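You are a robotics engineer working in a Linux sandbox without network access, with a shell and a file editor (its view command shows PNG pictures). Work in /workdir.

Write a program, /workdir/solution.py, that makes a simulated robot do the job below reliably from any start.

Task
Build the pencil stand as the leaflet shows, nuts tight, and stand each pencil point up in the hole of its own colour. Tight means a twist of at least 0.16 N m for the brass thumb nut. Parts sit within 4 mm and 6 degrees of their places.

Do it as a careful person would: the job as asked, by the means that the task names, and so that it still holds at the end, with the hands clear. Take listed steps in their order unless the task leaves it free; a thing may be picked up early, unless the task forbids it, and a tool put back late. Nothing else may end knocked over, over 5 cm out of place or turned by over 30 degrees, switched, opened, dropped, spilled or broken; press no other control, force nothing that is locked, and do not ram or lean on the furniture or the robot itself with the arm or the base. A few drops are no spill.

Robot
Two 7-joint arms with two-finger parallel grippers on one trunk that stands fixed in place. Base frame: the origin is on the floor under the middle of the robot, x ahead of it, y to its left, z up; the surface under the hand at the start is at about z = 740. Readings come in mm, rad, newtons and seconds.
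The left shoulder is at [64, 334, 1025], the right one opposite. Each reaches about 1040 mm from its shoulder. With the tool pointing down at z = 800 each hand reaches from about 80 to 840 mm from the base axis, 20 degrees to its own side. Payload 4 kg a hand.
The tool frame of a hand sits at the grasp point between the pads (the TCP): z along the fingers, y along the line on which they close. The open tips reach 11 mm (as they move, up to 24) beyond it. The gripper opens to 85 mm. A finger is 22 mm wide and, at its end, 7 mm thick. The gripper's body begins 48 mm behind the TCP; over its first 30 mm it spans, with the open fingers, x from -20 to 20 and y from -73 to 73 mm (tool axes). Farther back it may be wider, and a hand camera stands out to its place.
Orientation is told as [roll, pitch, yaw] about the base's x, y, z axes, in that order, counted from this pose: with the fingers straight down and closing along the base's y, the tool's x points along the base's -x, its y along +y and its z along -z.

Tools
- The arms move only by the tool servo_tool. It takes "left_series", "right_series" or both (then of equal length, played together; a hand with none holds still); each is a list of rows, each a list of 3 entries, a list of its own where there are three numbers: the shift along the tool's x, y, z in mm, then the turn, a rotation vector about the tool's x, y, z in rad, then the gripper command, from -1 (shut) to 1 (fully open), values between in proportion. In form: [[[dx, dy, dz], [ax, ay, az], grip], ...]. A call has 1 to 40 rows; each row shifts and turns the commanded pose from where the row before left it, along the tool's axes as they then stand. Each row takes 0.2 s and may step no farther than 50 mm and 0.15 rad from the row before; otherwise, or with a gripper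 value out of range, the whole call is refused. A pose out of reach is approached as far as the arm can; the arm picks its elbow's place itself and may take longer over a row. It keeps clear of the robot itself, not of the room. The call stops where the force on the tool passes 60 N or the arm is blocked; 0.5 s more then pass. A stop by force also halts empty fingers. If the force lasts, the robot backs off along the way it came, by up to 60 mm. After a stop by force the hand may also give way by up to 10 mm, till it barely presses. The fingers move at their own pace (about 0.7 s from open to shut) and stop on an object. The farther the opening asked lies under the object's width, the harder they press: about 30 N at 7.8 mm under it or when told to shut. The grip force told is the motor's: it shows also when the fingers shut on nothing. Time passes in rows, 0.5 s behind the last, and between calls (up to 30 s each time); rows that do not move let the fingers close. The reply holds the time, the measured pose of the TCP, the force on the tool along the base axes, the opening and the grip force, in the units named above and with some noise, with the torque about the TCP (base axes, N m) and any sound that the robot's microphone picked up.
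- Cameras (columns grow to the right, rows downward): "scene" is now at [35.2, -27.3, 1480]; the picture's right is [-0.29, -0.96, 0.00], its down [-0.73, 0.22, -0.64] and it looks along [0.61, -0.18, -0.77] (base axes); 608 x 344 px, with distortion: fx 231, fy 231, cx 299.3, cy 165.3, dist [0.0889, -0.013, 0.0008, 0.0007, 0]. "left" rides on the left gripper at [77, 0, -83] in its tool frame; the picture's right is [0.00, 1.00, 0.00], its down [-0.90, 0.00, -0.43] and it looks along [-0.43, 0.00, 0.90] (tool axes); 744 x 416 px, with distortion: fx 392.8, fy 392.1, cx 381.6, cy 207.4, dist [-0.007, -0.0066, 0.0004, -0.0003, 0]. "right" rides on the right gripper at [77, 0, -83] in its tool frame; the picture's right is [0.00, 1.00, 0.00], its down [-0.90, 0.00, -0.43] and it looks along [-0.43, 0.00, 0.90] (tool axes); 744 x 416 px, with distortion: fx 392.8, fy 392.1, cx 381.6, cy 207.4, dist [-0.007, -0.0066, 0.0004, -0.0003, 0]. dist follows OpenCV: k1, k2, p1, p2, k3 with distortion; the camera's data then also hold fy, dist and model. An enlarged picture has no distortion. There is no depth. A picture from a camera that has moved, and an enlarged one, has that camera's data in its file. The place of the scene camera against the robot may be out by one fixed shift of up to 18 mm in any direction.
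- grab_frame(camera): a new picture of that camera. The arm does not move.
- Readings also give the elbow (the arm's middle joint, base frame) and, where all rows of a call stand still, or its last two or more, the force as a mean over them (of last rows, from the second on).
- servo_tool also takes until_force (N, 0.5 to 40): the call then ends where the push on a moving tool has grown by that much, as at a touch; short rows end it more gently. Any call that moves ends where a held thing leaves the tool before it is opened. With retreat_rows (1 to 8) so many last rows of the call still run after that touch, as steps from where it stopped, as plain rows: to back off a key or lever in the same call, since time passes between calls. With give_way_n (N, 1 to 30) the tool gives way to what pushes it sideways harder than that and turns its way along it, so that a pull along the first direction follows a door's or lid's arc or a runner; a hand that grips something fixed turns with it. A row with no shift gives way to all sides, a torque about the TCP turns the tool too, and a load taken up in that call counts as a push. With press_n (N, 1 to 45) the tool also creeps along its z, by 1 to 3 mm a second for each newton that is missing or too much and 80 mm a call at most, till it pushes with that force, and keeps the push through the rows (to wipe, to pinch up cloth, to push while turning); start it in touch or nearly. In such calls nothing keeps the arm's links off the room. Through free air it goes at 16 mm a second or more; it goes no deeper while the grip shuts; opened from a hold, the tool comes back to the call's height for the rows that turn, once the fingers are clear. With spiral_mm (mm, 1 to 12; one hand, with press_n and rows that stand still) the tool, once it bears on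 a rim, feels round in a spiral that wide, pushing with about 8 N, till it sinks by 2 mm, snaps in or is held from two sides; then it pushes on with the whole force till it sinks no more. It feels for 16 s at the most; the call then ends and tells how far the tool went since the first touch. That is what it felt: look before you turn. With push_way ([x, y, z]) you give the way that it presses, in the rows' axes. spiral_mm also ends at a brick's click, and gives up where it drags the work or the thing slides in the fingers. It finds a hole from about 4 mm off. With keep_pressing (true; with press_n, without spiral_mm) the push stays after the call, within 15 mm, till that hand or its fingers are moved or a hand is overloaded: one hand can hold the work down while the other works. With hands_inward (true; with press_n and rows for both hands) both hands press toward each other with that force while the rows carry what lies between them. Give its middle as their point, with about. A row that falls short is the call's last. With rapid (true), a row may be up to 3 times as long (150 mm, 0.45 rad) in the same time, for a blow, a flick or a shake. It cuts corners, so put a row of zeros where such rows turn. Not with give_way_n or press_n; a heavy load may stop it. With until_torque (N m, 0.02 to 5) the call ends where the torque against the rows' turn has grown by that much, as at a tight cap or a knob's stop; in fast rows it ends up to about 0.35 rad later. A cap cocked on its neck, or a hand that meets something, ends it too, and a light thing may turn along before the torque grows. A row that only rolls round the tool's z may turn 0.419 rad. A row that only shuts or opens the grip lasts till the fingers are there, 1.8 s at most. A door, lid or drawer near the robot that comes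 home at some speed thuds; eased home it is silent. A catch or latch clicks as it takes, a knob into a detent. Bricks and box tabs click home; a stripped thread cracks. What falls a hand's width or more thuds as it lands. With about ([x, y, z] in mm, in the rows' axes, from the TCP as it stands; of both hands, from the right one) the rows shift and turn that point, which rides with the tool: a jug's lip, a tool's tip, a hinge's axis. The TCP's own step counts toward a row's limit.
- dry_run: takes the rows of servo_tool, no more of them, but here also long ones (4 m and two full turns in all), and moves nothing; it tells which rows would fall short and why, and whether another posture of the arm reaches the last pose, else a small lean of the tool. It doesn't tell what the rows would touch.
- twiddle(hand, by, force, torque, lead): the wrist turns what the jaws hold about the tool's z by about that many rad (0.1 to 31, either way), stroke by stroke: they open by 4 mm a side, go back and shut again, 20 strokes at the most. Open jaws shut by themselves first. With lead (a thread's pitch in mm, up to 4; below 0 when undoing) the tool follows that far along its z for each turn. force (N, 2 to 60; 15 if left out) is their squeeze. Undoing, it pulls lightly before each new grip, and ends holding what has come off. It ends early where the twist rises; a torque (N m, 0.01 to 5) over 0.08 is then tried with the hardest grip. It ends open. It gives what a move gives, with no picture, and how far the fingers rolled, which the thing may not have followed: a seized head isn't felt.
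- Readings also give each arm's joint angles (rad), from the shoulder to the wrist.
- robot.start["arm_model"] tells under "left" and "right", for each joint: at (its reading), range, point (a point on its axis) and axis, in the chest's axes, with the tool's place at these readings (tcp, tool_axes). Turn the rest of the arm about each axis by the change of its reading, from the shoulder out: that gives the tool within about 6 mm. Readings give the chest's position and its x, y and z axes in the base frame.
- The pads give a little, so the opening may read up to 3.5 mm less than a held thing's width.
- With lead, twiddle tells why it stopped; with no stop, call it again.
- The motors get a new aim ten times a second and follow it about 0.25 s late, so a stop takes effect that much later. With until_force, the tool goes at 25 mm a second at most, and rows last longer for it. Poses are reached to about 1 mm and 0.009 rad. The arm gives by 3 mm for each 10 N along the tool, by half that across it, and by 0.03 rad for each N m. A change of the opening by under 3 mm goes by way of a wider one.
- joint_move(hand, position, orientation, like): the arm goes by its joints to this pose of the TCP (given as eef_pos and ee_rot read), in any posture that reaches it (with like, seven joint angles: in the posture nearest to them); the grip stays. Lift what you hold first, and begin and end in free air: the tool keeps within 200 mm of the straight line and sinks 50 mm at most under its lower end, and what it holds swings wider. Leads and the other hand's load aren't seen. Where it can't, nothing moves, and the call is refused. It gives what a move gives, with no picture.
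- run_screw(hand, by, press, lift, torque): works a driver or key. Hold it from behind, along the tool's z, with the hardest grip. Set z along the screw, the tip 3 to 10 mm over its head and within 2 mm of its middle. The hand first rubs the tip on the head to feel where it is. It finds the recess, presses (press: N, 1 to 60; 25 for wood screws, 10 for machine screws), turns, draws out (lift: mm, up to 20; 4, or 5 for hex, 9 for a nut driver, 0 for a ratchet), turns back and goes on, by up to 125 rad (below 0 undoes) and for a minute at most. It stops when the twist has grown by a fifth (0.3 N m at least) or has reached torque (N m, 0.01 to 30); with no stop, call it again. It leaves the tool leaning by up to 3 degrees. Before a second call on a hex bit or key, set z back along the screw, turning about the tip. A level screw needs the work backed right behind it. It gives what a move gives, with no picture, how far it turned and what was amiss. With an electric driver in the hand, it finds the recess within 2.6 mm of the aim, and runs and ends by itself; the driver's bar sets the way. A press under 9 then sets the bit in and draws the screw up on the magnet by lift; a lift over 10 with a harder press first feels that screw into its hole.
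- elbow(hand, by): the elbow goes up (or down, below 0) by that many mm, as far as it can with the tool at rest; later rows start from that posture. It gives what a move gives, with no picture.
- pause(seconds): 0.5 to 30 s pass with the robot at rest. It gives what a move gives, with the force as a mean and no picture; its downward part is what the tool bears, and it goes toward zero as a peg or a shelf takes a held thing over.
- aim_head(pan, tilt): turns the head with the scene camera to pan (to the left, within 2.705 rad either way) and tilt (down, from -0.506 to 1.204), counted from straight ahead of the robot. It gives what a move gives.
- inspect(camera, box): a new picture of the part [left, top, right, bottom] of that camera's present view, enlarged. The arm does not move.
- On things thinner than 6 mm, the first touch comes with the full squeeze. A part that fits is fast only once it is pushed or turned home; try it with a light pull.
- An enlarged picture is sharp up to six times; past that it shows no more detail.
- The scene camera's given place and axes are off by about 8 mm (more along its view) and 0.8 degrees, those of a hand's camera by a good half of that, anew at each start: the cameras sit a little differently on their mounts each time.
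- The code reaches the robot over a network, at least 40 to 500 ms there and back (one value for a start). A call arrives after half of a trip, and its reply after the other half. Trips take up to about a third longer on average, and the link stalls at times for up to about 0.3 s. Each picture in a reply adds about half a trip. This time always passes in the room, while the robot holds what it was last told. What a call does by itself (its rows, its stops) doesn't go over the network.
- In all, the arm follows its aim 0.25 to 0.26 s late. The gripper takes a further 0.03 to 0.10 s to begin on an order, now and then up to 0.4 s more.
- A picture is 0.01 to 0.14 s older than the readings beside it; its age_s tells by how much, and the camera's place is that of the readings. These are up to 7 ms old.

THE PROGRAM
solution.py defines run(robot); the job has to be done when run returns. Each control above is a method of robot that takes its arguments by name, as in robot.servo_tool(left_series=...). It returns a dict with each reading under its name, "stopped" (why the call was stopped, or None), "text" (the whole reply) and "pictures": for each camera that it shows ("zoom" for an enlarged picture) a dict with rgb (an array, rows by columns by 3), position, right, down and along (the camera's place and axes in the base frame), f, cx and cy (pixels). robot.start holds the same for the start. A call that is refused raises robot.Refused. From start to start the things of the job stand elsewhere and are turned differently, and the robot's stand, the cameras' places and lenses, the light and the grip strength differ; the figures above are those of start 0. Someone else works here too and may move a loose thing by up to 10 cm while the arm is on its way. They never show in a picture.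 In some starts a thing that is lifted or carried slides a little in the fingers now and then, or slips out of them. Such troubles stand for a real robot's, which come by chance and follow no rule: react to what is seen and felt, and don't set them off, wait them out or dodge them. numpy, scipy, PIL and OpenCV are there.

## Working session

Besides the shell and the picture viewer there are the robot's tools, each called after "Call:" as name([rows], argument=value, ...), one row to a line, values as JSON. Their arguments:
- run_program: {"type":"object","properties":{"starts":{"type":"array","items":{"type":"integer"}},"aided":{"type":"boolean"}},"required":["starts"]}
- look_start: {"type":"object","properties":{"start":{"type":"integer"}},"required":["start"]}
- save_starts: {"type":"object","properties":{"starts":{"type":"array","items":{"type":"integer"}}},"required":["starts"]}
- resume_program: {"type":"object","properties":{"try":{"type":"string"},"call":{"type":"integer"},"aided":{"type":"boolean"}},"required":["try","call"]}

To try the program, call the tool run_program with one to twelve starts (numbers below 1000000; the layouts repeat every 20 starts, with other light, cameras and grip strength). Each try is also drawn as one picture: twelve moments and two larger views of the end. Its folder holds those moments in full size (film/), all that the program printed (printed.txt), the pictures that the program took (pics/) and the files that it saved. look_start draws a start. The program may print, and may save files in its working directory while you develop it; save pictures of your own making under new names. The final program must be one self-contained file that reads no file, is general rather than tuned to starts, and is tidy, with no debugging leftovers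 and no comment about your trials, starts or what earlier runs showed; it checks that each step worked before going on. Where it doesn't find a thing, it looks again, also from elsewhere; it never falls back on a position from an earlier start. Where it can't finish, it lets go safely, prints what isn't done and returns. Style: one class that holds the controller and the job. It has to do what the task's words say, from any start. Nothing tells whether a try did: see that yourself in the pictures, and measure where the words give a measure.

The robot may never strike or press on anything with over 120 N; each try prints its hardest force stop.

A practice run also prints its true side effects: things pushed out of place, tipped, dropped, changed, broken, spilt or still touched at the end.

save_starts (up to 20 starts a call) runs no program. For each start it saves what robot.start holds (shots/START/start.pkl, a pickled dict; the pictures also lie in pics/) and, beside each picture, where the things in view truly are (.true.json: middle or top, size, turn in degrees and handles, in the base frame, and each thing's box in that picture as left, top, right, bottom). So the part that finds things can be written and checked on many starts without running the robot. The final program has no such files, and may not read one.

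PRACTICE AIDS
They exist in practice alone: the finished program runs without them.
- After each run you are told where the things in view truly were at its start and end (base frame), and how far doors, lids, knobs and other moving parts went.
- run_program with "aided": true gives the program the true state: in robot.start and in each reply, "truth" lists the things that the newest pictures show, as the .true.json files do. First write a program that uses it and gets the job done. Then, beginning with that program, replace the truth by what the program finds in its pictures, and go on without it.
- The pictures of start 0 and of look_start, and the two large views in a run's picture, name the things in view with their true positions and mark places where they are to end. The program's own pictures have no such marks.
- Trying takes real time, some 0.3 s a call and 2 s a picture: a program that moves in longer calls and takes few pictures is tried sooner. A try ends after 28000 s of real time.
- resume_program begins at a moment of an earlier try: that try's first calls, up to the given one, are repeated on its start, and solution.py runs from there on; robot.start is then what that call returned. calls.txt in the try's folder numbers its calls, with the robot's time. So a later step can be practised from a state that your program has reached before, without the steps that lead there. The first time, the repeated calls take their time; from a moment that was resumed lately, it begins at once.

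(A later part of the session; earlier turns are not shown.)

Call:
run_program(starts=[0,1,3,9,12,14])

```text
start 0: the program ran to its end; ended at 470 s after 205 calls; force stops 1, the hardest at 60 N; side effects: none; picture: runs/023_start0/film.png
truly, at the start (base frame, mm): stone stand base middle [612.0, -211.0, 786.0], turned -90.0 degrees; walnut spacer middle [656.0, 45.0, 773.0], turned 45.0 degrees; walnut spacer middle [766.0, -34.0, 765.0], turned -28.0 degrees; walnut spacer middle [650.0, -94.0, 765.0], turned -180.0 degrees; colour wheel ring middle [630.0, 168.0, 764.0], turned -15.0 degrees; teal brush cup middle [796.0, 99.0, 782.0], turned 91.0 degrees; signal red pencil middle [681.0, -507.0, 760.0], turned 175.0 degrees; bright orange pencil middle [694.0, -383.0, 760.0], turned 175.0 degrees; canary yellow pencil middle [679.0, -582.0, 760.0], turned -5.0 degrees; meadow green pencil middle [688.0, -433.0, 760.0], turned 175.0 degrees; lake teal pencil middle [699.0, -333.0, 760.0], turned 175.0 degrees; true blue pencil middle [683.0, -533.0, 760.0], turned -5.0 degrees; royal purple pencil middle [686.0, -458.0, 760.0], turned 175.0 degrees; lotus pink pencil middle [675.0, -607.0, 760.0], turned 175.0 degrees; chalk white pencil middle [694.0, -408.0, 760.0], turned 175.0 degrees; mist grey pencil middle [677.0, -557.0, 760.0], turned 175.0 degrees
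truly, at the end (base frame, mm): stone stand base middle [612.0, -211.0, 786.0], turned -90.0 degrees; walnut spacer middle [656.0, 45.0, 773.0], turned 45.0 degrees; walnut spacer middle [766.0, -34.0, 765.0], turned -28.0 degrees; walnut spacer middle [650.0, -94.0, 765.0], turned -180.0 degrees; colour wheel ring middle [630.0, 168.0, 764.0], turned -15.0 degrees; teal brush cup middle [796.0, 99.0, 782.0], turned 91.0 degrees; signal red pencil middle [681.0, -507.0, 760.0], turned 175.0 degrees; bright orange pencil middle [694.0, -383.0, 760.0], turned 175.0 degrees; canary yellow pencil middle [679.0, -582.0, 760.0], turned -5.0 degrees; meadow green pencil middle [688.0, -433.0, 760.0], turned 175.0 degrees; lake teal pencil middle [699.0, -333.0, 760.0], turned 175.0 degrees; true blue pencil middle [683.0, -533.0, 760.0], turned -5.0 degrees; royal purple pencil middle [686.0, -458.0, 760.0], turned 175.0 degrees; lotus pink pencil middle [675.0, -607.0, 760.0], turned 175.0 degrees; chalk white pencil middle [694.0, -408.0, 760.0], turned 175.0 degrees; mist grey pencil middle [677.0, -557.0, 760.0], turned 175.0 degrees
stock ['ring', 'cup', 'spacer', 'spacer', 'spacer', 'nut', 'nut', 'nut']
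lie <nut [ 493.7 -163.8  749.9] [-0. -0. -1.] 0.83>
lie <nut [445.7  20.  752.6] [-0.498  0.867 -0.001] 0.83>
lie <nut [447.6  19.  745.8] [-0.  0.  1.] 0.77>
true <nut [447.3  19.  746.1] [ 0. -0. -1.] 0.81>
true <nut [447.4  20.6 752.6] [-0.513  0.858 -0.   ] 0.87>
true <nut [448.5  20.1 750.1] [0. 0. 1.] 0.78>
drop at [ 412. -569.  830.]
found <nut [448.4  20.1 750.1] [0. 0. 1.] 0.78>
4 469.3 205

start 1: the program ran to its end; ended at 434 s after 204 calls; force stops 0; side effects: none; picture: runs/023_start1/film.png
truly, at the start (base frame, mm): stone stand base middle [649.0, -204.0, 786.0], turned 175.0 degrees; walnut spacer middle [471.0, -41.0, 748.0], turned -80.0 degrees; walnut spacer middle [549.0, 1.0, 773.0], turned -136.0 degrees; walnut spacer middle [579.0, -69.0, 773.0], turned -17.0 degrees; colour wheel ring middle [589.0, 161.0, 764.0], turned -15.0 degrees; teal brush cup middle [433.0, 80.0, 782.0], turned -147.0 degrees; signal red pencil middle [599.0, -525.0, 760.0], turned 178.0 degrees; bright orange pencil middle [606.0, -400.0, 760.0], turned 178.0 degrees; canary yellow pencil middle [601.0, -600.0, 760.0], turned -2.0 degrees; meadow green pencil middle [602.0, -450.0, 760.0], turned 178.0 degrees; lake teal pencil middle [607.0, -350.0, 760.0], turned 178.0 degrees; true blue pencil middle [603.0, -550.0, 760.0], turned -2.0 degrees; royal purple pencil middle [601.0, -475.0, 760.0], turned 178.0 degrees; lotus pink pencil middle [598.0, -625.0, 760.0], turned 178.0 degrees; chalk white pencil middle [607.0, -425.0, 760.0], turned 178.0 degrees; mist grey pencil middle [598.0, -575.0, 760.0], turned 178.0 degrees
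truly, at the end (base frame, mm): stone stand base middle [649.0, -204.0, 786.0], turned 175.0 degrees; walnut spacer middle [471.0, -41.0, 748.0], turned -80.0 degrees; walnut spacer middle [549.0, 1.0, 773.0], turned -136.0 degrees; walnut spacer middle [580.0, -69.0, 773.0], turned -17.0 degrees; colour wheel ring middle [589.0, 161.0, 764.0], turned -15.0 degrees; teal brush cup middle [433.0, 80.0, 782.0], turned -147.0 degrees; signal red pencil middle [599.0, -525.0, 760.0], turned 178.0 degrees; bright orange pencil middle [606.0, -400.0, 760.0], turned 178.0 degrees; canary yellow pencil middle [601.0, -600.0, 760.0], turned -2.0 degrees; meadow green pencil middle [602.0, -450.0, 760.0], turned 178.0 degrees; lake teal pencil middle [607.0, -350.0, 760.0], turned 178.0 degrees; true blue pencil middle [603.0, -550.0, 760.0], turned -2.0 degrees; royal purple pencil middle [601.0, -475.0, 760.0], turned 178.0 degrees; lotus pink pencil middle [598.0, -625.0, 760.0], turned 178.0 degrees; chalk white pencil middle [607.0, -425.0, 760.0], turned 178.0 degrees; mist grey pencil middle [598.0, -575.0, 760.0], turned 178.0 degrees
stock ['ring', 'cup', 'spacer', 'spacer', 'spacer', 'nut', 'nut', 'nut']
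lie <nut [669.8 -84.  751.7] [ 0.028  0.258 -0.966] 0.67>
lie <nut [350.5   0.3 749.7] [ 0. -0. -1.] 0.75>
lie <nut [347.4  -3.  751.9] [ 0.494 -0.869 -0.014] 0.88>
lie <nut [350.3  -1.7 746.2] [-0.  0.  1.] 0>
true <nut [349.9  -1.6 745.4] [ 0. -0. -1.] 0>
true <nut [349.4  -0.5 752.1] [ 0.518 -0.854 -0.055] 0.87>
true <nut [349.9  -1.4 749.4] [-0.  0.  1.] 0>
drop at [ 306. -517.  830.]
found <nut [ 310.2 -517.5  749.4] [ 0. -0.  1.] 0.87>
4 434.1 204

start 3: the program ran to its end; ended at 177 s after 73 calls; force stops 0; side effects: none; picture: runs/023_start3/film.png
truly, at the start (base frame, mm): stone stand base middle [507.0, -203.0, 786.0], turned -177.0 degrees; walnut spacer middle [715.0, 103.0, 765.0], turned -39.0 degrees; walnut spacer middle [717.0, -19.0, 765.0], turned 72.0 degrees; walnut spacer middle [552.0, 34.0, 773.0], turned 19.0 degrees; colour wheel ring middle [589.0, 155.0, 764.0], turned -19.0 degrees; teal brush cup middle [636.0, -140.0, 782.0], turned -97.0 degrees; signal red pencil middle [596.0, -495.0, 760.0], turned 179.0 degrees; bright orange pencil middle [600.0, -370.0, 760.0], turned 179.0 degrees; canary yellow pencil middle [599.0, -570.0, 760.0], turned -1.0 degrees; meadow green pencil middle [597.0, -420.0, 760.0], turned 179.0 degrees; lake teal pencil middle [600.0, -320.0, 760.0], turned 179.0 degrees; true blue pencil middle [600.0, -520.0, 760.0], turned -1.0 degrees; royal purple pencil middle [597.0, -445.0, 760.0], turned 179.0 degrees; lotus pink pencil middle [597.0, -595.0, 760.0], turned 179.0 degrees; chalk white pencil middle [601.0, -395.0, 760.0], turned 179.0 degrees; mist grey pencil middle [595.0, -545.0, 760.0], turned 179.0 degrees
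truly, at the end (base frame, mm): stone stand base middle [507.0, -203.0, 786.0], turned -177.0 degrees; walnut spacer middle [715.0, 103.0, 765.0], turned -39.0 degrees; walnut spacer middle [717.0, -19.0, 765.0], turned 72.0 degrees; walnut spacer middle [552.0, 34.0, 773.0], turned 19.0 degrees; colour wheel ring middle [589.0, 155.0, 764.0], turned -19.0 degrees; teal brush cup middle [636.0, -140.0, 782.0], turned -97.0 degrees; signal red pencil middle [596.0, -495.0, 760.0], turned 179.0 degrees; bright orange pencil middle [600.0, -370.0, 760.0], turned 179.0 degrees; canary yellow pencil middle [599.0, -570.0, 760.0], turned -1.0 degrees; meadow green pencil middle [597.0, -420.0, 760.0], turned 179.0 degrees; lake teal pencil middle [600.0, -320.0, 760.0], turned 179.0 degrees; true blue pencil middle [600.0, -520.0, 760.0], turned -1.0 degrees; royal purple pencil middle [597.0, -445.0, 760.0], turned 179.0 degrees; lotus pink pencil middle [597.0, -595.0, 760.0], turned 179.0 degrees; chalk white pencil middle [601.0, -395.0, 760.0], turned 179.0 degrees; mist grey pencil middle [595.0, -545.0, 760.0], turned 179.0 degrees
stock ['ring', 'cup', 'spacer', 'spacer', 'spacer', 'nut', 'nut', 'nut']
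lie <nut [434.9 -67.6 749.9] [-0. -0. -1.] 0.84>
flip trouble the nut slipped out of the right hand
drop at [ 418. -348.  830.]
found <nut [ 418.9 -346.5  749.6] [-0. -0.  1.] 0.64>
4 177.3 73

start 9: the program ran to its end; ended at 199 s after 87 calls; force stops 0; side effects: none; picture: runs/023_start9/film.png
truly, at the start (base frame, mm): stone stand base middle [583.0, -191.0, 786.0], turned 15.0 degrees; walnut spacer middle [392.0, 19.0, 765.0], turned -147.0 degrees; walnut spacer middle [456.0, -161.0, 765.0], turned -34.0 degrees; walnut spacer middle [539.0, -34.0, 773.0], turned 103.0 degrees; colour wheel ring middle [577.0, 152.0, 764.0], turned -14.0 degrees; teal brush cup middle [711.0, -134.0, 782.0], turned -2.0 degrees; signal red pencil middle [638.0, -515.0, 760.0], turned -177.0 degrees; bright orange pencil middle [634.0, -390.0, 760.0], turned -177.0 degrees; canary yellow pencil middle [646.0, -590.0, 760.0], turned 3.0 degrees; meadow green pencil middle [634.0, -440.0, 760.0], turned -177.0 degrees; lake teal pencil middle [631.0, -340.0, 760.0], turned -177.0 degrees; true blue pencil middle [644.0, -540.0, 760.0], turned 3.0 degrees; royal purple pencil middle [636.0, -465.0, 760.0], turned -177.0 degrees; lotus pink pencil middle [645.0, -615.0, 760.0], turned -177.0 degrees; chalk white pencil middle [637.0, -415.0, 760.0], turned -177.0 degrees; mist grey pencil middle [641.0, -565.0, 760.0], turned -177.0 degrees
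truly, at the end (base frame, mm): stone stand base middle [583.0, -191.0, 786.0], turned 15.0 degrees; walnut spacer middle [392.0, 19.0, 765.0], turned -147.0 degrees; walnut spacer middle [456.0, -161.0, 765.0], turned -34.0 degrees; walnut spacer middle [539.0, -34.0, 773.0], turned 103.0 degrees; colour wheel ring middle [577.0, 152.0, 764.0], turned -14.0 degrees; teal brush cup middle [711.0, -134.0, 782.0], turned -2.0 degrees; signal red pencil middle [638.0, -515.0, 760.0], turned -177.0 degrees; bright orange pencil middle [634.0, -390.0, 760.0], turned -177.0 degrees; canary yellow pencil middle [646.0, -590.0, 760.0], turned 3.0 degrees; meadow green pencil middle [634.0, -440.0, 760.0], turned -177.0 degrees; lake teal pencil middle [631.0, -340.0, 760.0], turned -177.0 degrees; true blue pencil middle [644.0, -540.0, 760.0], turned 3.0 degrees; royal purple pencil middle [636.0, -465.0, 760.0], turned -177.0 degrees; lotus pink pencil middle [645.0, -615.0, 760.0], turned -177.0 degrees; chalk white pencil middle [637.0, -415.0, 760.0], turned -177.0 degrees; mist grey pencil middle [641.0, -565.0, 760.0], turned -177.0 degrees
stock ['ring', 'cup', 'spacer', 'spacer', 'spacer', 'nut', 'nut', 'nut']
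lie <nut [ 424.  -207.   749.8] [ 0. -0. -1.] 0.86>
lie <nut [ 432.1 -262.4  752.6] [ 0.179 -0.984  0.007] 0>
lie <nut [ 428.3 -260.7  746.5] [ 0. -0.  1.] 0.77>
true <nut [ 428.3 -260.6  746.1] [-0.  0. -1.] 0.75>
flip trouble the nut slipped out of the right hand
Traceback (most recent call last):
  File "solution.py", line 1829, in run
    job.examine(nut); job.fetch("nut", job.seats("nut", 0))
    ~~~~~~~~~~~^^^^^
  File "solution.py", line 1790, in g
    try: r = f(*a, **k)
             ~^^^^^^^^^
  File "solution.py", line 1236, in examine
    raise RuntimeError(f"the {kind} is not where it was")
RuntimeError: the nut is not where it was

4 198.4 87

start 12: the program ran to its end; ended at 401 s after 181 calls; force stops 0; side effects: none; picture: runs/023_start12/film.png
truly, at the start (base frame, mm): stone stand base middle [557.0, -196.0, 786.0], turned -93.0 degrees; walnut spacer middle [522.0, -93.0, 765.0], turned -114.0 degrees; walnut spacer middle [443.0, -33.0, 765.0], turned 152.0 degrees; walnut spacer middle [443.0, 115.0, 765.0], turned 24.0 degrees; colour wheel ring middle [588.0, 160.0, 764.0], turned -15.0 degrees; teal brush cup middle [697.0, -134.0, 782.0], turned 124.0 degrees; signal red pencil middle [593.0, -520.0, 760.0], turned -179.0 degrees; bright orange pencil middle [592.0, -395.0, 760.0], turned -179.0 degrees; canary yellow pencil middle [599.0, -595.0, 760.0], turned 1.0 degrees; meadow green pencil middle [591.0, -445.0, 760.0], turned -179.0 degrees; lake teal pencil middle [590.0, -345.0, 760.0], turned -179.0 degrees; true blue pencil middle [597.0, -545.0, 760.0], turned 1.0 degrees; royal purple pencil middle [591.0, -470.0, 760.0], turned -179.0 degrees; lotus pink pencil middle [597.0, -620.0, 760.0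], turned -179.0 degrees; chalk white pencil middle [594.0, -420.0, 760.0], turned -179.0 degrees; mist grey pencil middle [594.0, -570.0, 760.0], turned -179.0 degrees
truly, at the end (base frame, mm): stone stand base middle [557.0, -196.0, 786.0], turned -93.0 degrees; walnut spacer middle [522.0, -93.0, 765.0], turned -114.0 degrees; walnut spacer middle [443.0, -33.0, 765.0], turned 152.0 degrees; walnut spacer middle [443.0, 115.0, 765.0], turned 24.0 degrees; colour wheel ring middle [588.0, 160.0, 764.0], turned -15.0 degrees; teal brush cup middle [697.0, -134.0, 782.0], turned 124.0 degrees; signal red pencil middle [593.0, -520.0, 760.0], turned -179.0 degrees; bright orange pencil middle [592.0, -395.0, 760.0], turned -179.0 degrees; canary yellow pencil middle [599.0, -595.0, 760.0], turned 1.0 degrees; meadow green pencil middle [591.0, -445.0, 760.0], turned -179.0 degrees; lake teal pencil middle [590.0, -345.0, 760.0], turned -179.0 degrees; true blue pencil middle [597.0, -545.0, 760.0], turned 1.0 degrees; royal purple pencil middle [591.0, -470.0, 760.0], turned -179.0 degrees; lotus pink pencil middle [597.0, -620.0, 760.0], turned -179.0 degrees; chalk white pencil middle [594.0, -420.0, 760.0], turned -179.0 degrees; mist grey pencil middle [594.0, -570.0, 760.0], turned -179.0 degrees
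stock ['ring', 'cup', 'spacer', 'spacer', 'spacer', 'nut', 'nut', 'nut']
lie <nut [ 688.7 -199.8  749.5] [ 0. -0. -1.] 0.73>
lie <nut [ 392.  -118.9  752.7] [ 0.188 -0.98  -0.059] 0.83>
lie <nut [ 388.3 -120.7  745.8] [-0.  0.  1.] 0.71>
true <nut [ 388.3 -120.6  745.9] [ 0. -0. -1.] 0.75>
true <nut [ 394.4 -119.3  752.8] [ 0.228 -0.971 -0.074] 0.67>
true <nut [ 387.2 -120.9  749.9] [-0.  0.  1.] 0>
drop at [ 367. -547.  830.]
found <nut [ 364.7 -545.3  749.9] [-0.  0.  1.] 0.7>
4 401.2 181

start 14: the program ran to its end; ended at 339 s after 148 calls; force stops 0; side effects: none; picture: runs/023_start14/film.png
truly, at the start (base frame, mm): stone stand base middle [502.0, -199.0, 786.0], turned 86.0 degrees; walnut spacer middle [494.0, 117.0, 765.0], turned 86.0 degrees; walnut spacer middle [446.0, 25.0, 765.0], turned 159.0 degrees; walnut spacer middle [633.0, -198.0, 765.0], turned 161.0 degrees; colour wheel ring middle [638.0, 160.0, 764.0], turned -15.0 degrees; teal brush cup middle [768.0, -179.0, 782.0], turned 2.0 degrees; signal red pencil middle [677.0, -530.0, 760.0], turned -177.0 degrees; bright orange pencil middle [672.0, -405.0, 760.0], turned -177.0 degrees; canary yellow pencil middle [685.0, -604.0, 760.0], turned 3.0 degrees; meadow green pencil middle [673.0, -455.0, 760.0], turned -177.0 degrees; lake teal pencil middle [669.0, -355.0, 760.0], turned -177.0 degrees; true blue pencil middle [683.0, -555.0, 760.0], turned 3.0 degrees; royal purple pencil middle [674.0, -480.0, 760.0], turned -177.0 degrees; lotus pink pencil middle [685.0, -630.0, 760.0], turned -177.0 degrees; chalk white pencil middle [675.0, -430.0, 760.0], turned -177.0 degrees; mist grey pencil middle [680.0, -580.0, 760.0], turned -177.0 degrees
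truly, at the end (base frame, mm): stone stand base middle [502.0, -199.0, 786.0], turned 86.0 degrees; walnut spacer middle [494.0, 117.0, 765.0], turned 86.0 degrees; walnut spacer middle [446.0, 25.0, 765.0], turned 159.0 degrees; walnut spacer middle [633.0, -198.0, 765.0], turned 161.0 degrees; colour wheel ring middle [638.0, 160.0, 764.0], turned -15.0 degrees; teal brush cup middle [768.0, -179.0, 782.0], turned 2.0 degrees; signal red pencil middle [677.0, -530.0, 760.0], turned -177.0 degrees; bright orange pencil middle [672.0, -405.0, 760.0], turned -177.0 degrees; canary yellow pencil middle [685.0, -604.0, 760.0], turned 3.0 degrees; meadow green pencil middle [673.0, -455.0, 760.0], turned -177.0 degrees; lake teal pencil middle [669.0, -355.0, 760.0], turned -177.0 degrees; true blue pencil middle [683.0, -555.0, 760.0], turned 3.0 degrees; royal purple pencil middle [674.0, -480.0, 760.0], turned -177.0 degrees; lotus pink pencil middle [685.0, -630.0, 760.0], turned -177.0 degrees; chalk white pencil middle [675.0, -430.0, 760.0], turned -177.0 degrees; mist grey pencil middle [680.0, -580.0, 760.0], turned -177.0 degrees
stock ['ring', 'cup', 'spacer', 'spacer', 'spacer', 'nut', 'nut', 'nut']
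lie <nut [504.7 -41.3 749.8] [-0.  0. -1.] 0.81>
lie <nut [ 490.5 -439.7  752. ] [0.496 0.868 0.011] 0>
lie <nut [ 488.1 -439.4  745.9] [ 0. -0.  1.] 0>
true <nut [ 488.2 -439.1  745.4] [-0.  0. -1.] 0>
true <nut [ 491.4 -438.1  752. ] [0.495 0.869 0.01 ] 0>
true <nut [ 489.6 -440.   749.4] [-0. -0.  1.] 0>
drop at [ 339. -496.  830.]
found <nut [ 725.4 -593.9  760.8] [ 0.97  -0.061  0.236] 0.13>
4 338.9 148
```

```bash
cd /workdir && ls dev && wc -l dev/p*.py && cat dev/build.sh && ls runs | tail -20
```

```text
base.py
build.sh
ctl0.py
data.py
ed.py
final_tail.py
harness.py
kin.py
lg.py
lib.py
mont.py
p1_geom.py
p2_vision.py
p3_parts.py
p3b_pencils.py
p4_plan.py
p5_job.py
p6_parts.py
p7_pencils.py
p8_top.py
pm.py
survey_run.py
tail_flip.py
tail_full.py
tail_nut.py
tail_parts.py
tail_pen.py
tail_resume.py
tail_survey.py
vis0.py
  130 dev/p1_geom.py
  227 dev/p2_vision.py
  294 dev/p3_parts.py
  147 dev/p3b_pencils.py
   74 dev/p4_plan.py
  400 dev/p5_job.py
  247 dev/p6_parts.py
  163 dev/p7_pencils.py
   76 dev/p8_top.py
   10 dev/pm.py
 1768 total
#!/bin/bash
# build.sh [tail]  -> solution.py (with a tail: dev harness included)
cd /workdir
if [ -z "$1" ]; then cat $(ls dev/p[1-9]*_*.py | LC_ALL=C sort) dev/final_tail.py > solution.py; else cat $(ls dev/p[1-9]*_*.py | LC_ALL=C sort) dev/harness.py dev/tail_$1.py > solution.py; fi
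python3 -m pyflakes solution.py 2>/dev/null || python3 -m py_compile solution.py
020_start50
020_start51
020_start52
020_start53
020_start54
020_start55
020_start57
021_start49
022_start0
022_start1
022_start12
022_start14
022_start3
022_start9
023_start0
023_start1
023_start12
023_start14
023_start3
023_start9
```

```bash
cd /workdir && cat dev/p1_geom.py dev/p2_vision.py
```

```text
import math
from contextlib import suppress
from itertools import product
from operator import itemgetter
from types import SimpleNamespace as Item

import cv2
import numpy as np
from scipy import ndimage
from scipy.optimize import least_squares, linear_sum_assignment
from scipy.spatial import cKDTree
from scipy.spatial.transform import Rotation

rad = math.radians
UP = np.array([0.0, 0.0, 1.0])
HANDS = ("left", "right")
TABLE = 740.0
UPPER_ARM, FOREARM, WRIST = 420.8, 314.5, 309.5
CAMERA_AT = np.array([77.0, 0.0, -83.0])
CAMERA_AXES = np.array([[0, -0.903, -0.43], [1, 0, 0], [0, -0.43, 0.903]])
SIGHTLINE = np.array([-0.334, 0.0, 0.943])
TABLE_COLOUR = np.array([120, 132, 134], np.float32)
HOLE_CIRCLE, HOLE_RADIUS, STUD_CIRCLE = 56.0, 4.65, 36.0
BASE_TOP = 766.0
RADIUS = {"base": 71.5, "stud": 3.0, "spacer": 9.0, "ring": 69.5, "nut": 11.5, "cup": 20.0, "pencil": 3.8}
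LENGTH = {"base": 26.0, "stud": 66.0, "spacer": 50.0, "ring": 8.0, "nut": 10.0, "cup": 85.0, "pencil": 175.0}
WIDTH = {"spacer": 18.0, "ring": 51.0, "nut": 23.0, "cup": 40.0, "pencil": 7.6}
NUT_COLLAR, NUT_PITCH, NUT_TORQUE = 4.0, 1.0, 0.22
PENCIL_CONE, POCKET_DEPTH = 13.0, 10.0
STEPS = [(kind, k) for kind, count in (("base", 1), ("spacer", 3), ("ring", 1), ("nut", 3), ("cup", 1), ("pencil", 12))
         for k in range(count)]
SWERVES = (0, 20, -20)
CHAMFER = {"base": 2.0, "ring": 1.2}
PAINTS = {"red": (171, 40, 40), "orange": (196, 108, 30), "yellow": (195, 170, 25), "green": (55, 125, 40),
          "teal": (35, 130, 135), "blue": (45, 70, 160), "purple": (108, 68, 150), "pink": (204, 126, 165),
          "white": (205, 203, 205), "grey": (128, 130, 135), "black": (45, 42, 42), "brown": (110, 70, 45)}
WOOD = (160, 115, 90)
LACQUERS = {"red": (151, 19, 20), "orange": (177, 85, 16), "yellow": (157, 126, 9), "green": (66, 148, 44),
            "teal": (17, 147, 156), "blue": (36, 63, 171), "purple": (99, 40, 141), "pink": (172, 89, 121),
            "white": (156, 149, 147), "grey": (114, 113, 120), "black": (30, 22, 24), "brown": (105, 58, 26)}


def name_of(kind, k):
    return f"the {list(PAINTS)[k]} pencil" if kind == "pencil" else f"{kind} {k + 1}"


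def altered(item, **changes):
    return Item(**{**vars(item), **changes})


def unit(v):
    v = np.asarray(v, float)
    return v / np.maximum(np.linalg.norm(v, axis=-1, keepdims=True), 1e-9)


def norm(v):
    return float(np.linalg.norm(v))


def wrap(angle, period=2 * math.pi):
    return (angle + period / 2) % period - period / 2


def level(angle):
    return np.array([math.cos(angle), math.sin(angle), 0.0])


def bearing(v):
    return math.atan2(v[1], v[0])


def turn(rotvec):
    return cv2.Rodrigues(np.array(rotvec, float))[0]


def turn_of(R):
    return Rotation.from_matrix(R).as_rotvec()


def swing(a, b):
    """The rotation vector of the shortest turn that takes direction a to b."""
    axis = np.cross(a, b)
    return unit(axis) * math.atan2(norm(axis), np.dot(a, b))


def tool_axes(heading, lean=0.0):
    """Fingers down with the camera toward heading, then the tips swung that way by lean."""
    x = level(heading) * math.cos(lean) + UP * math.sin(lean)
    z = level(heading) * math.sin(lean) - UP * math.cos(lean)
    return np.c_[x, np.cross(z, x), z]


def wrist_distance(shoulder, p, R):
    return norm(p - WRIST * R[:, 2] - shoulder)


def roll_of(shoulder, p, R):
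    """The hand's roll, counted from the posture with the camera facing away from the shoulder."""
    plain = turn(swing(-UP, R[:, 2])) @ tool_axes(bearing(p - WRIST * R[:, 2] - shoulder))
    return math.atan2(R[:, 0] @ plain[:, 1], R[:, 0] @ plain[:, 0])


def arm_of(shoulder, p, R):
    """With the elbow up: the span from shoulder to wrist, the elbow's axis and the forearm's direction."""
    span = p - WRIST * R[:, 2] - shoulder
    d, side = norm(span), unit([-span[1], span[0], 0])
    bend = math.acos(np.clip((FOREARM ** 2 + d * d - UPPER_ARM ** 2) / (2 * FOREARM * d), -1, 1))
    return span, side, turn(side * bend) @ span / d


def leeway(shoulder, p, R):
    """How far (mm) a pose lies within the arm's length and the wrist's utmost bend."""
    span, _, forearm = arm_of(shoulder, p, R)
    return min(729 - norm(span), 200 * (R[:, 2] @ forearm + 0.46))


def reach(shoulder, p, R):
    """How far (mm) a pose lies within the easy reach of an arm with its elbow up and its wrist bent down."""
    span, side, forearm = arm_of(shoulder, p, R)
    wrist = (shoulder + span)[:2]
    return min(729 - norm(span), norm(span) - 280, (span - FOREARM * forearm) @ np.cross(side, UP) - 115,
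               200 * (R[:, 2] @ np.cross(side, forearm) - 0.2), 200 * (R[:, 2] @ forearm + 0.35),
               200 * (rad(140) - abs(roll_of(shoulder, p, R))), norm(wrist * [1, 0.7]) - 200,
               norm(wrist - shoulder[:2] * [1, -1]) - 235)


def strain(shoulder, p, R):
    """A cost that grows as the hand leans and rolls."""
    return 60 * (1 + R[2, 2]) + 8 * abs(roll_of(shoulder, p, R))

# Pictures. A view is one picture with its camera's place and the camera's shared corrections.

def plain_camera():
    return Item(mount=np.zeros(6), bias=np.zeros(3), gain=np.ones(3, np.float32))


def make_view(picture, camera, distance=400.0, gap=85.0):
    u, _, vt = np.linalg.svd(np.c_[picture["right"], picture["down"], picture["along"]])
    view = Item(image=cv2.GaussianBlur(picture["rgb"].astype(np.float32), (0, 0), 0.9), camera=camera,
                place=np.array(picture["position"], float), axes=u @ vt, f=picture["f"], distance=distance,
                middle=np.array([picture["cx"], picture["cy"]]), clear=np.ones(picture["rgb"].shape[:2], np.uint8))
    tool = view.axes @ CAMERA_AXES.T
    fingers = list(zip(*hand_boxes(gap)))[:8]
    return covered(view, [view.place + (middle - CAMERA_AT + (half + 1.5) * CORNERS) @ tool.T for middle, half in fingers])


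def eye(view):
    return view.place + view.camera.bias + view.axes @ view.camera.mount[:3]


def sight(view):
    return view.axes @ turn(view.camera.mount[3:] / 1000)


def project(view, points):
    q = (points - eye(view)) @ sight(view)
    return q[..., :2] / np.maximum(q[..., 2:], 1.0) * view.f + view.middle


def ray(view, pixels):
    q = (np.asarray(pixels, float) - view.middle) / view.f
    return np.concatenate([q, np.ones_like(q[..., :1])], -1) @ sight(view).T


def at_height(view, pixels, z):
    d = ray(view, pixels)
    return eye(view) + d * (z - eye(view)[2]) / np.minimum(d[..., 2:], -0.01)


def inside(view, pixels, margin=1):
    size = np.array(view.image.shape[1::-1])
    return np.all((pixels >= margin) & (pixels <= size - 1 - margin), -1)


def sample(image, pixels):
    grid = pixels.reshape(-1, pixels.shape[-2], 2).astype(np.float32)
    values = cv2.remap(image, grid, None, cv2.INTER_LINEAR, borderMode=cv2.BORDER_REPLICATE)
    return values.reshape(pixels.shape[:-1] + image.shape[2:])


def shows(view, pixels, margin=1):
    """Which of the pixels lie in the picture and are not covered."""
    return inside(view, pixels, margin) * sample(view.clear, pixels)


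def covered(view, bodies):
    """The view with the pictures of these convex bodies (each given by its points) marked as covered."""
    clear = view.clear.copy()
    for points in bodies:
        cv2.fillConvexPoly(clear, cv2.convexHull(np.int32(project(view, points))), 0)
    return altered(view, clear=clear)


def balanced(view):
    return view.image * view.camera.gain


def table_colour(view):
    """The colour of the commonest tint in the picture."""
    colours = view.image[::4, ::4].reshape(-1, 3)
    colours = colours[colours.min(1) > 60]
    tint = np.log(colours[:, [0, 2]] / colours[:, 1:2])
    counts, red, blue = np.histogram2d(*tint.T, bins=60, range=[[-0.3, 0.3]] * 2)
    i, j = np.unravel_index(cv2.GaussianBlur(counts, (0, 0), 1.5).argmax(), counts.shape)
    return np.median(colours[np.hypot(tint[:, 0] - red[i] - 0.005, tint[:, 1] - blue[j] - 0.005) < 0.03], 0)


def floor_plan(centre, half, step):
    """A level grid of points; its columns run along x and its rows along y."""
    x, y = np.meshgrid(*[np.arange(-h, h + step / 2, step) for h in np.broadcast_to(half, 2)])
    return np.stack([x, y, 0 * x], -1) + centre


def around(centre, radius, angles):
    angles = np.asarray(angles, float)
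    return centre + radius * np.stack([np.cos(angles), np.sin(angles), 0 * angles], -1)


def circles(centres, radius, count=20):
    """Points and tangents of level circles."""
    angles = np.arange(count) * 2 * math.pi / count
    points = around(np.reshape(centres, (-1, 1, 3)), radius, angles)
    return points.reshape(-1, 3), np.tile(around(0, 1, angles + math.pi / 2), (len(points), 1))


def find_edges(view, points, tangents, reach, strength):
    """Searches across an outline, within reach (mm), for the best edge at each point."""
    pixels = project(view, points)
    along = unit(project(view, points + 0.1 * tangents) - pixels)
    outward = np.c_[-along[:, 1], along[:, 0]]
    scale = view.f / norm(points.mean(0) - eye(view))
    steps = np.arange(-reach * scale - 2, reach * scale + 2.5, 0.5)
    profile = sample(balanced(view), pixels[:, None] + outward[:, None] * steps[:, None])
    score = strength(profile[:, :-4], profile[:, 4:]) * np.exp(-0.3 * (steps[2:-2] / steps[0]) ** 2)
    k, i = score[:, 1:-1].argmax(1) + 1, np.arange(len(points))
    a, b, c = score[i, k - 1], score[i, k], score[i, k + 1]
    shift = steps[k + 2] + np.clip((a - c) / (4 * np.minimum(a - 2 * b + c, -1e-6)), -0.5, 0.5)
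    visible = shows(view, pixels, 3)
    return pixels + outward * shift[:, None], outward / scale, np.clip(b / 12, 0, 1) * (b >= np.maximum(a, c)) * visible, visible


def contrast(inner, outer):
    return np.linalg.norm(outer - inner, axis=-1) / 1.7


def darker_inside(inner, outer):
    return (outer - inner).mean(-1)


def fit_outline(views, outline, guess, slack, reaches, strength=contrast, camera=None):
    """Fits outline(x, view) to the edges in the views; with camera, its mount is fitted too.

    Returns x and the share of the visible outline that lies on an edge."""
    n = len(guess)
    x = np.r_[guess, camera.mount if camera else []]
    prior, slack = x.copy(), np.r_[slack, [5.0] * 3 + [10.0] * 3 if camera else []]

    def misses(x):
        if camera:
            camera.mount = x[n:].copy()
        return np.concatenate([((project(v, outline(x[:n], v)[0]) - found) * outward).sum(1)
                               for v, (found, outward, *_) in zip(views, edges)])

    for reach in reaches:
        edges = [find_edges(v, *outline(x[:n], v), reach, strength) for v in views]
        weight, soft = np.concatenate([e[2] for e in edges]), max(reach / 4, 0.2)
        for _ in range(3):
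            miss = misses(x)
            slope = np.stack([(misses(x + 1e-3 * d) - miss) / 1e-3 for d in np.eye(len(x))], 1)
            trust = weight / (soft ** 2 + miss ** 2)
            x = x - np.linalg.solve(slope.T * trust @ slope + np.diag(slack ** -2.0),
                                    slope.T @ (trust * miss) + (x - prior) / slack ** 2)
        miss = misses(x)
    return x[:n], float(weight @ (np.abs(miss) < 0.6) / max(sum(e[3].sum() for e in edges), 0.3 * len(miss)))


# The base and the ring. A wheel's pose is x, y, z of its top and the angle of its first (red) hole.

def holes_of(wheel):
    return around(wheel[:3], HOLE_CIRCLE, wheel[3] - np.arange(12) * math.pi / 6)


def studs_of(wheel):
    return around(wheel[:3], STUD_CIRCLE, wheel[3] - math.pi / 4 - np.arange(3) * 2 * math.pi / 3)


def without_glare(image, step):
    return image - cv2.GaussianBlur(image.mean(2), (0, 0), 4 / step)[..., None]


def wheel_pattern(kind, angle, step):
    grid = floor_plan(np.zeros(3), step * math.ceil(68 / step), step)
    radius = np.linalg.norm(grid, axis=-1)
    sector = np.round((angle - np.arctan2(grid[..., 1], grid[..., 0])) * 6 / math.pi).astype(int) % 12
    pattern = np.array(list(PAINTS.values()) if kind == "ring" else [(170, 165, 160)] * 12, np.float32)[sector]
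    pattern[np.linalg.norm(grid - holes_of(np.r_[0, 0, 0, angle])[sector], axis=-1) < 5] = (85, 75, 65)
    return without_glare(cv2.GaussianBlur(pattern, (0, 0), 0.7), step), np.float32((radius > 46) & (radius < 66))


def match_wheel(view, kind, centre, half, step, angles):
    """The best match of the wheel's pattern within half (mm) of centre: its score and pose."""
    edge = math.ceil(68 / step)
    grid = floor_plan(np.asarray(centre, float), np.add(half, edge * step), step)
    pixels = project(view, grid)
    plan = sample(cv2.GaussianBlur(balanced(view), (0, 0), 0.3 * step * view.f / norm(eye(view) - centre)), pixels)
    plan = without_glare(plan, step) * inside(view, pixels)[..., None]
    band = wheel_pattern(kind, 0, step)[1]
    spread = sum(cv2.matchTemplate(c * c, band, cv2.TM_CCORR) - cv2.matchTemplate(c, band, cv2.TM_CCORR) ** 2 / band.sum()
                 for c in cv2.split(plan))
    best = -1.0, None
    for angle in angles:
        pattern = wheel_pattern(kind, angle, step)[0]
        pattern = (pattern - pattern[band > 0].mean(0)) * band[..., None]
        score = cv2.matchTemplate(plan, pattern / norm(pattern), cv2.TM_CCORR) / np.sqrt(np.abs(spread) + 50 * band.sum())
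        i, j = np.unravel_index(score.argmax(), score.shape)
        if score[i, j] > best[0]:
            best = float(score[i, j]), np.r_[grid[i + edge, j + edge], angle]
    return best


def find_wheel(view, kind, centre, half):
    angles = np.arange(0, 360, 10) if kind == "ring" else np.arange(0, 30, 3)
    _, wheel = match_wheel(view, kind, centre, half, 2.5, np.radians(angles))
    return match_wheel(view, kind, wheel[:3], 5, 1.0, wheel[3] + np.radians(np.arange(-7, 8)))


def fit_wheel_edges(views, kind, wheel, slack, camera=None, reaches=(1.5, 1, 0.6, 0.6)):
    """Fits a wheel's pose, which may go on with its tilts about x and y, to the edges of its holes."""
    def outline(x, view):
        points, tangents = circles(holes_of(x) - UP * CHAMFER[kind], HOLE_RADIUS)
        if kind == "ring":
            points, tangents = [np.vstack(pair) for pair in zip((points, tangents), circles(x[:3], 45.0, 120))]
        tilt = turn(np.r_[x[4:], 0, 0, 0][:3])
        return x[:3] + (points - x[:3]) @ tilt.T, tangents @ tilt.T

    return fit_outline(views, outline, wheel, slack, reaches, contrast if kind == "ring" else darker_inside, camera)


def fit_camera(views, base, known=False):
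    """Fits the mount of the views' camera together with the base's pose; a known pose keeps its height and angle."""
    camera, first, slack = views[0].camera, base, [20.0, 20.0, 0.01, 0.003] if known else [20.0, 20.0, 5.0, 1.0]

    def misses(x):
        camera.mount = x[4:].copy()
        return np.concatenate([(project(v, holes_of(x)) - s).ravel() for v, s in zip(views, seen)]
                              + [(x[:4] - first) / slack, x[4:] / 3])

    for half in (25, 6):
        sightings = [find_wheel(v, "base", base[:3], half)[1] for v in views]
        first = first if known else sightings[0]
        seen = [project(v, holes_of(np.r_[s[:3], first[3] + wrap(s[3] - first[3], math.pi / 6)]))
                for v, s in zip(views, sightings)]
        rough = least_squares(misses, np.r_[first, camera.mount]).x
        camera.mount = rough[4:]
        base, share = fit_wheel_edges(views, "base", rough[:4], slack, camera)
    return base, share
```

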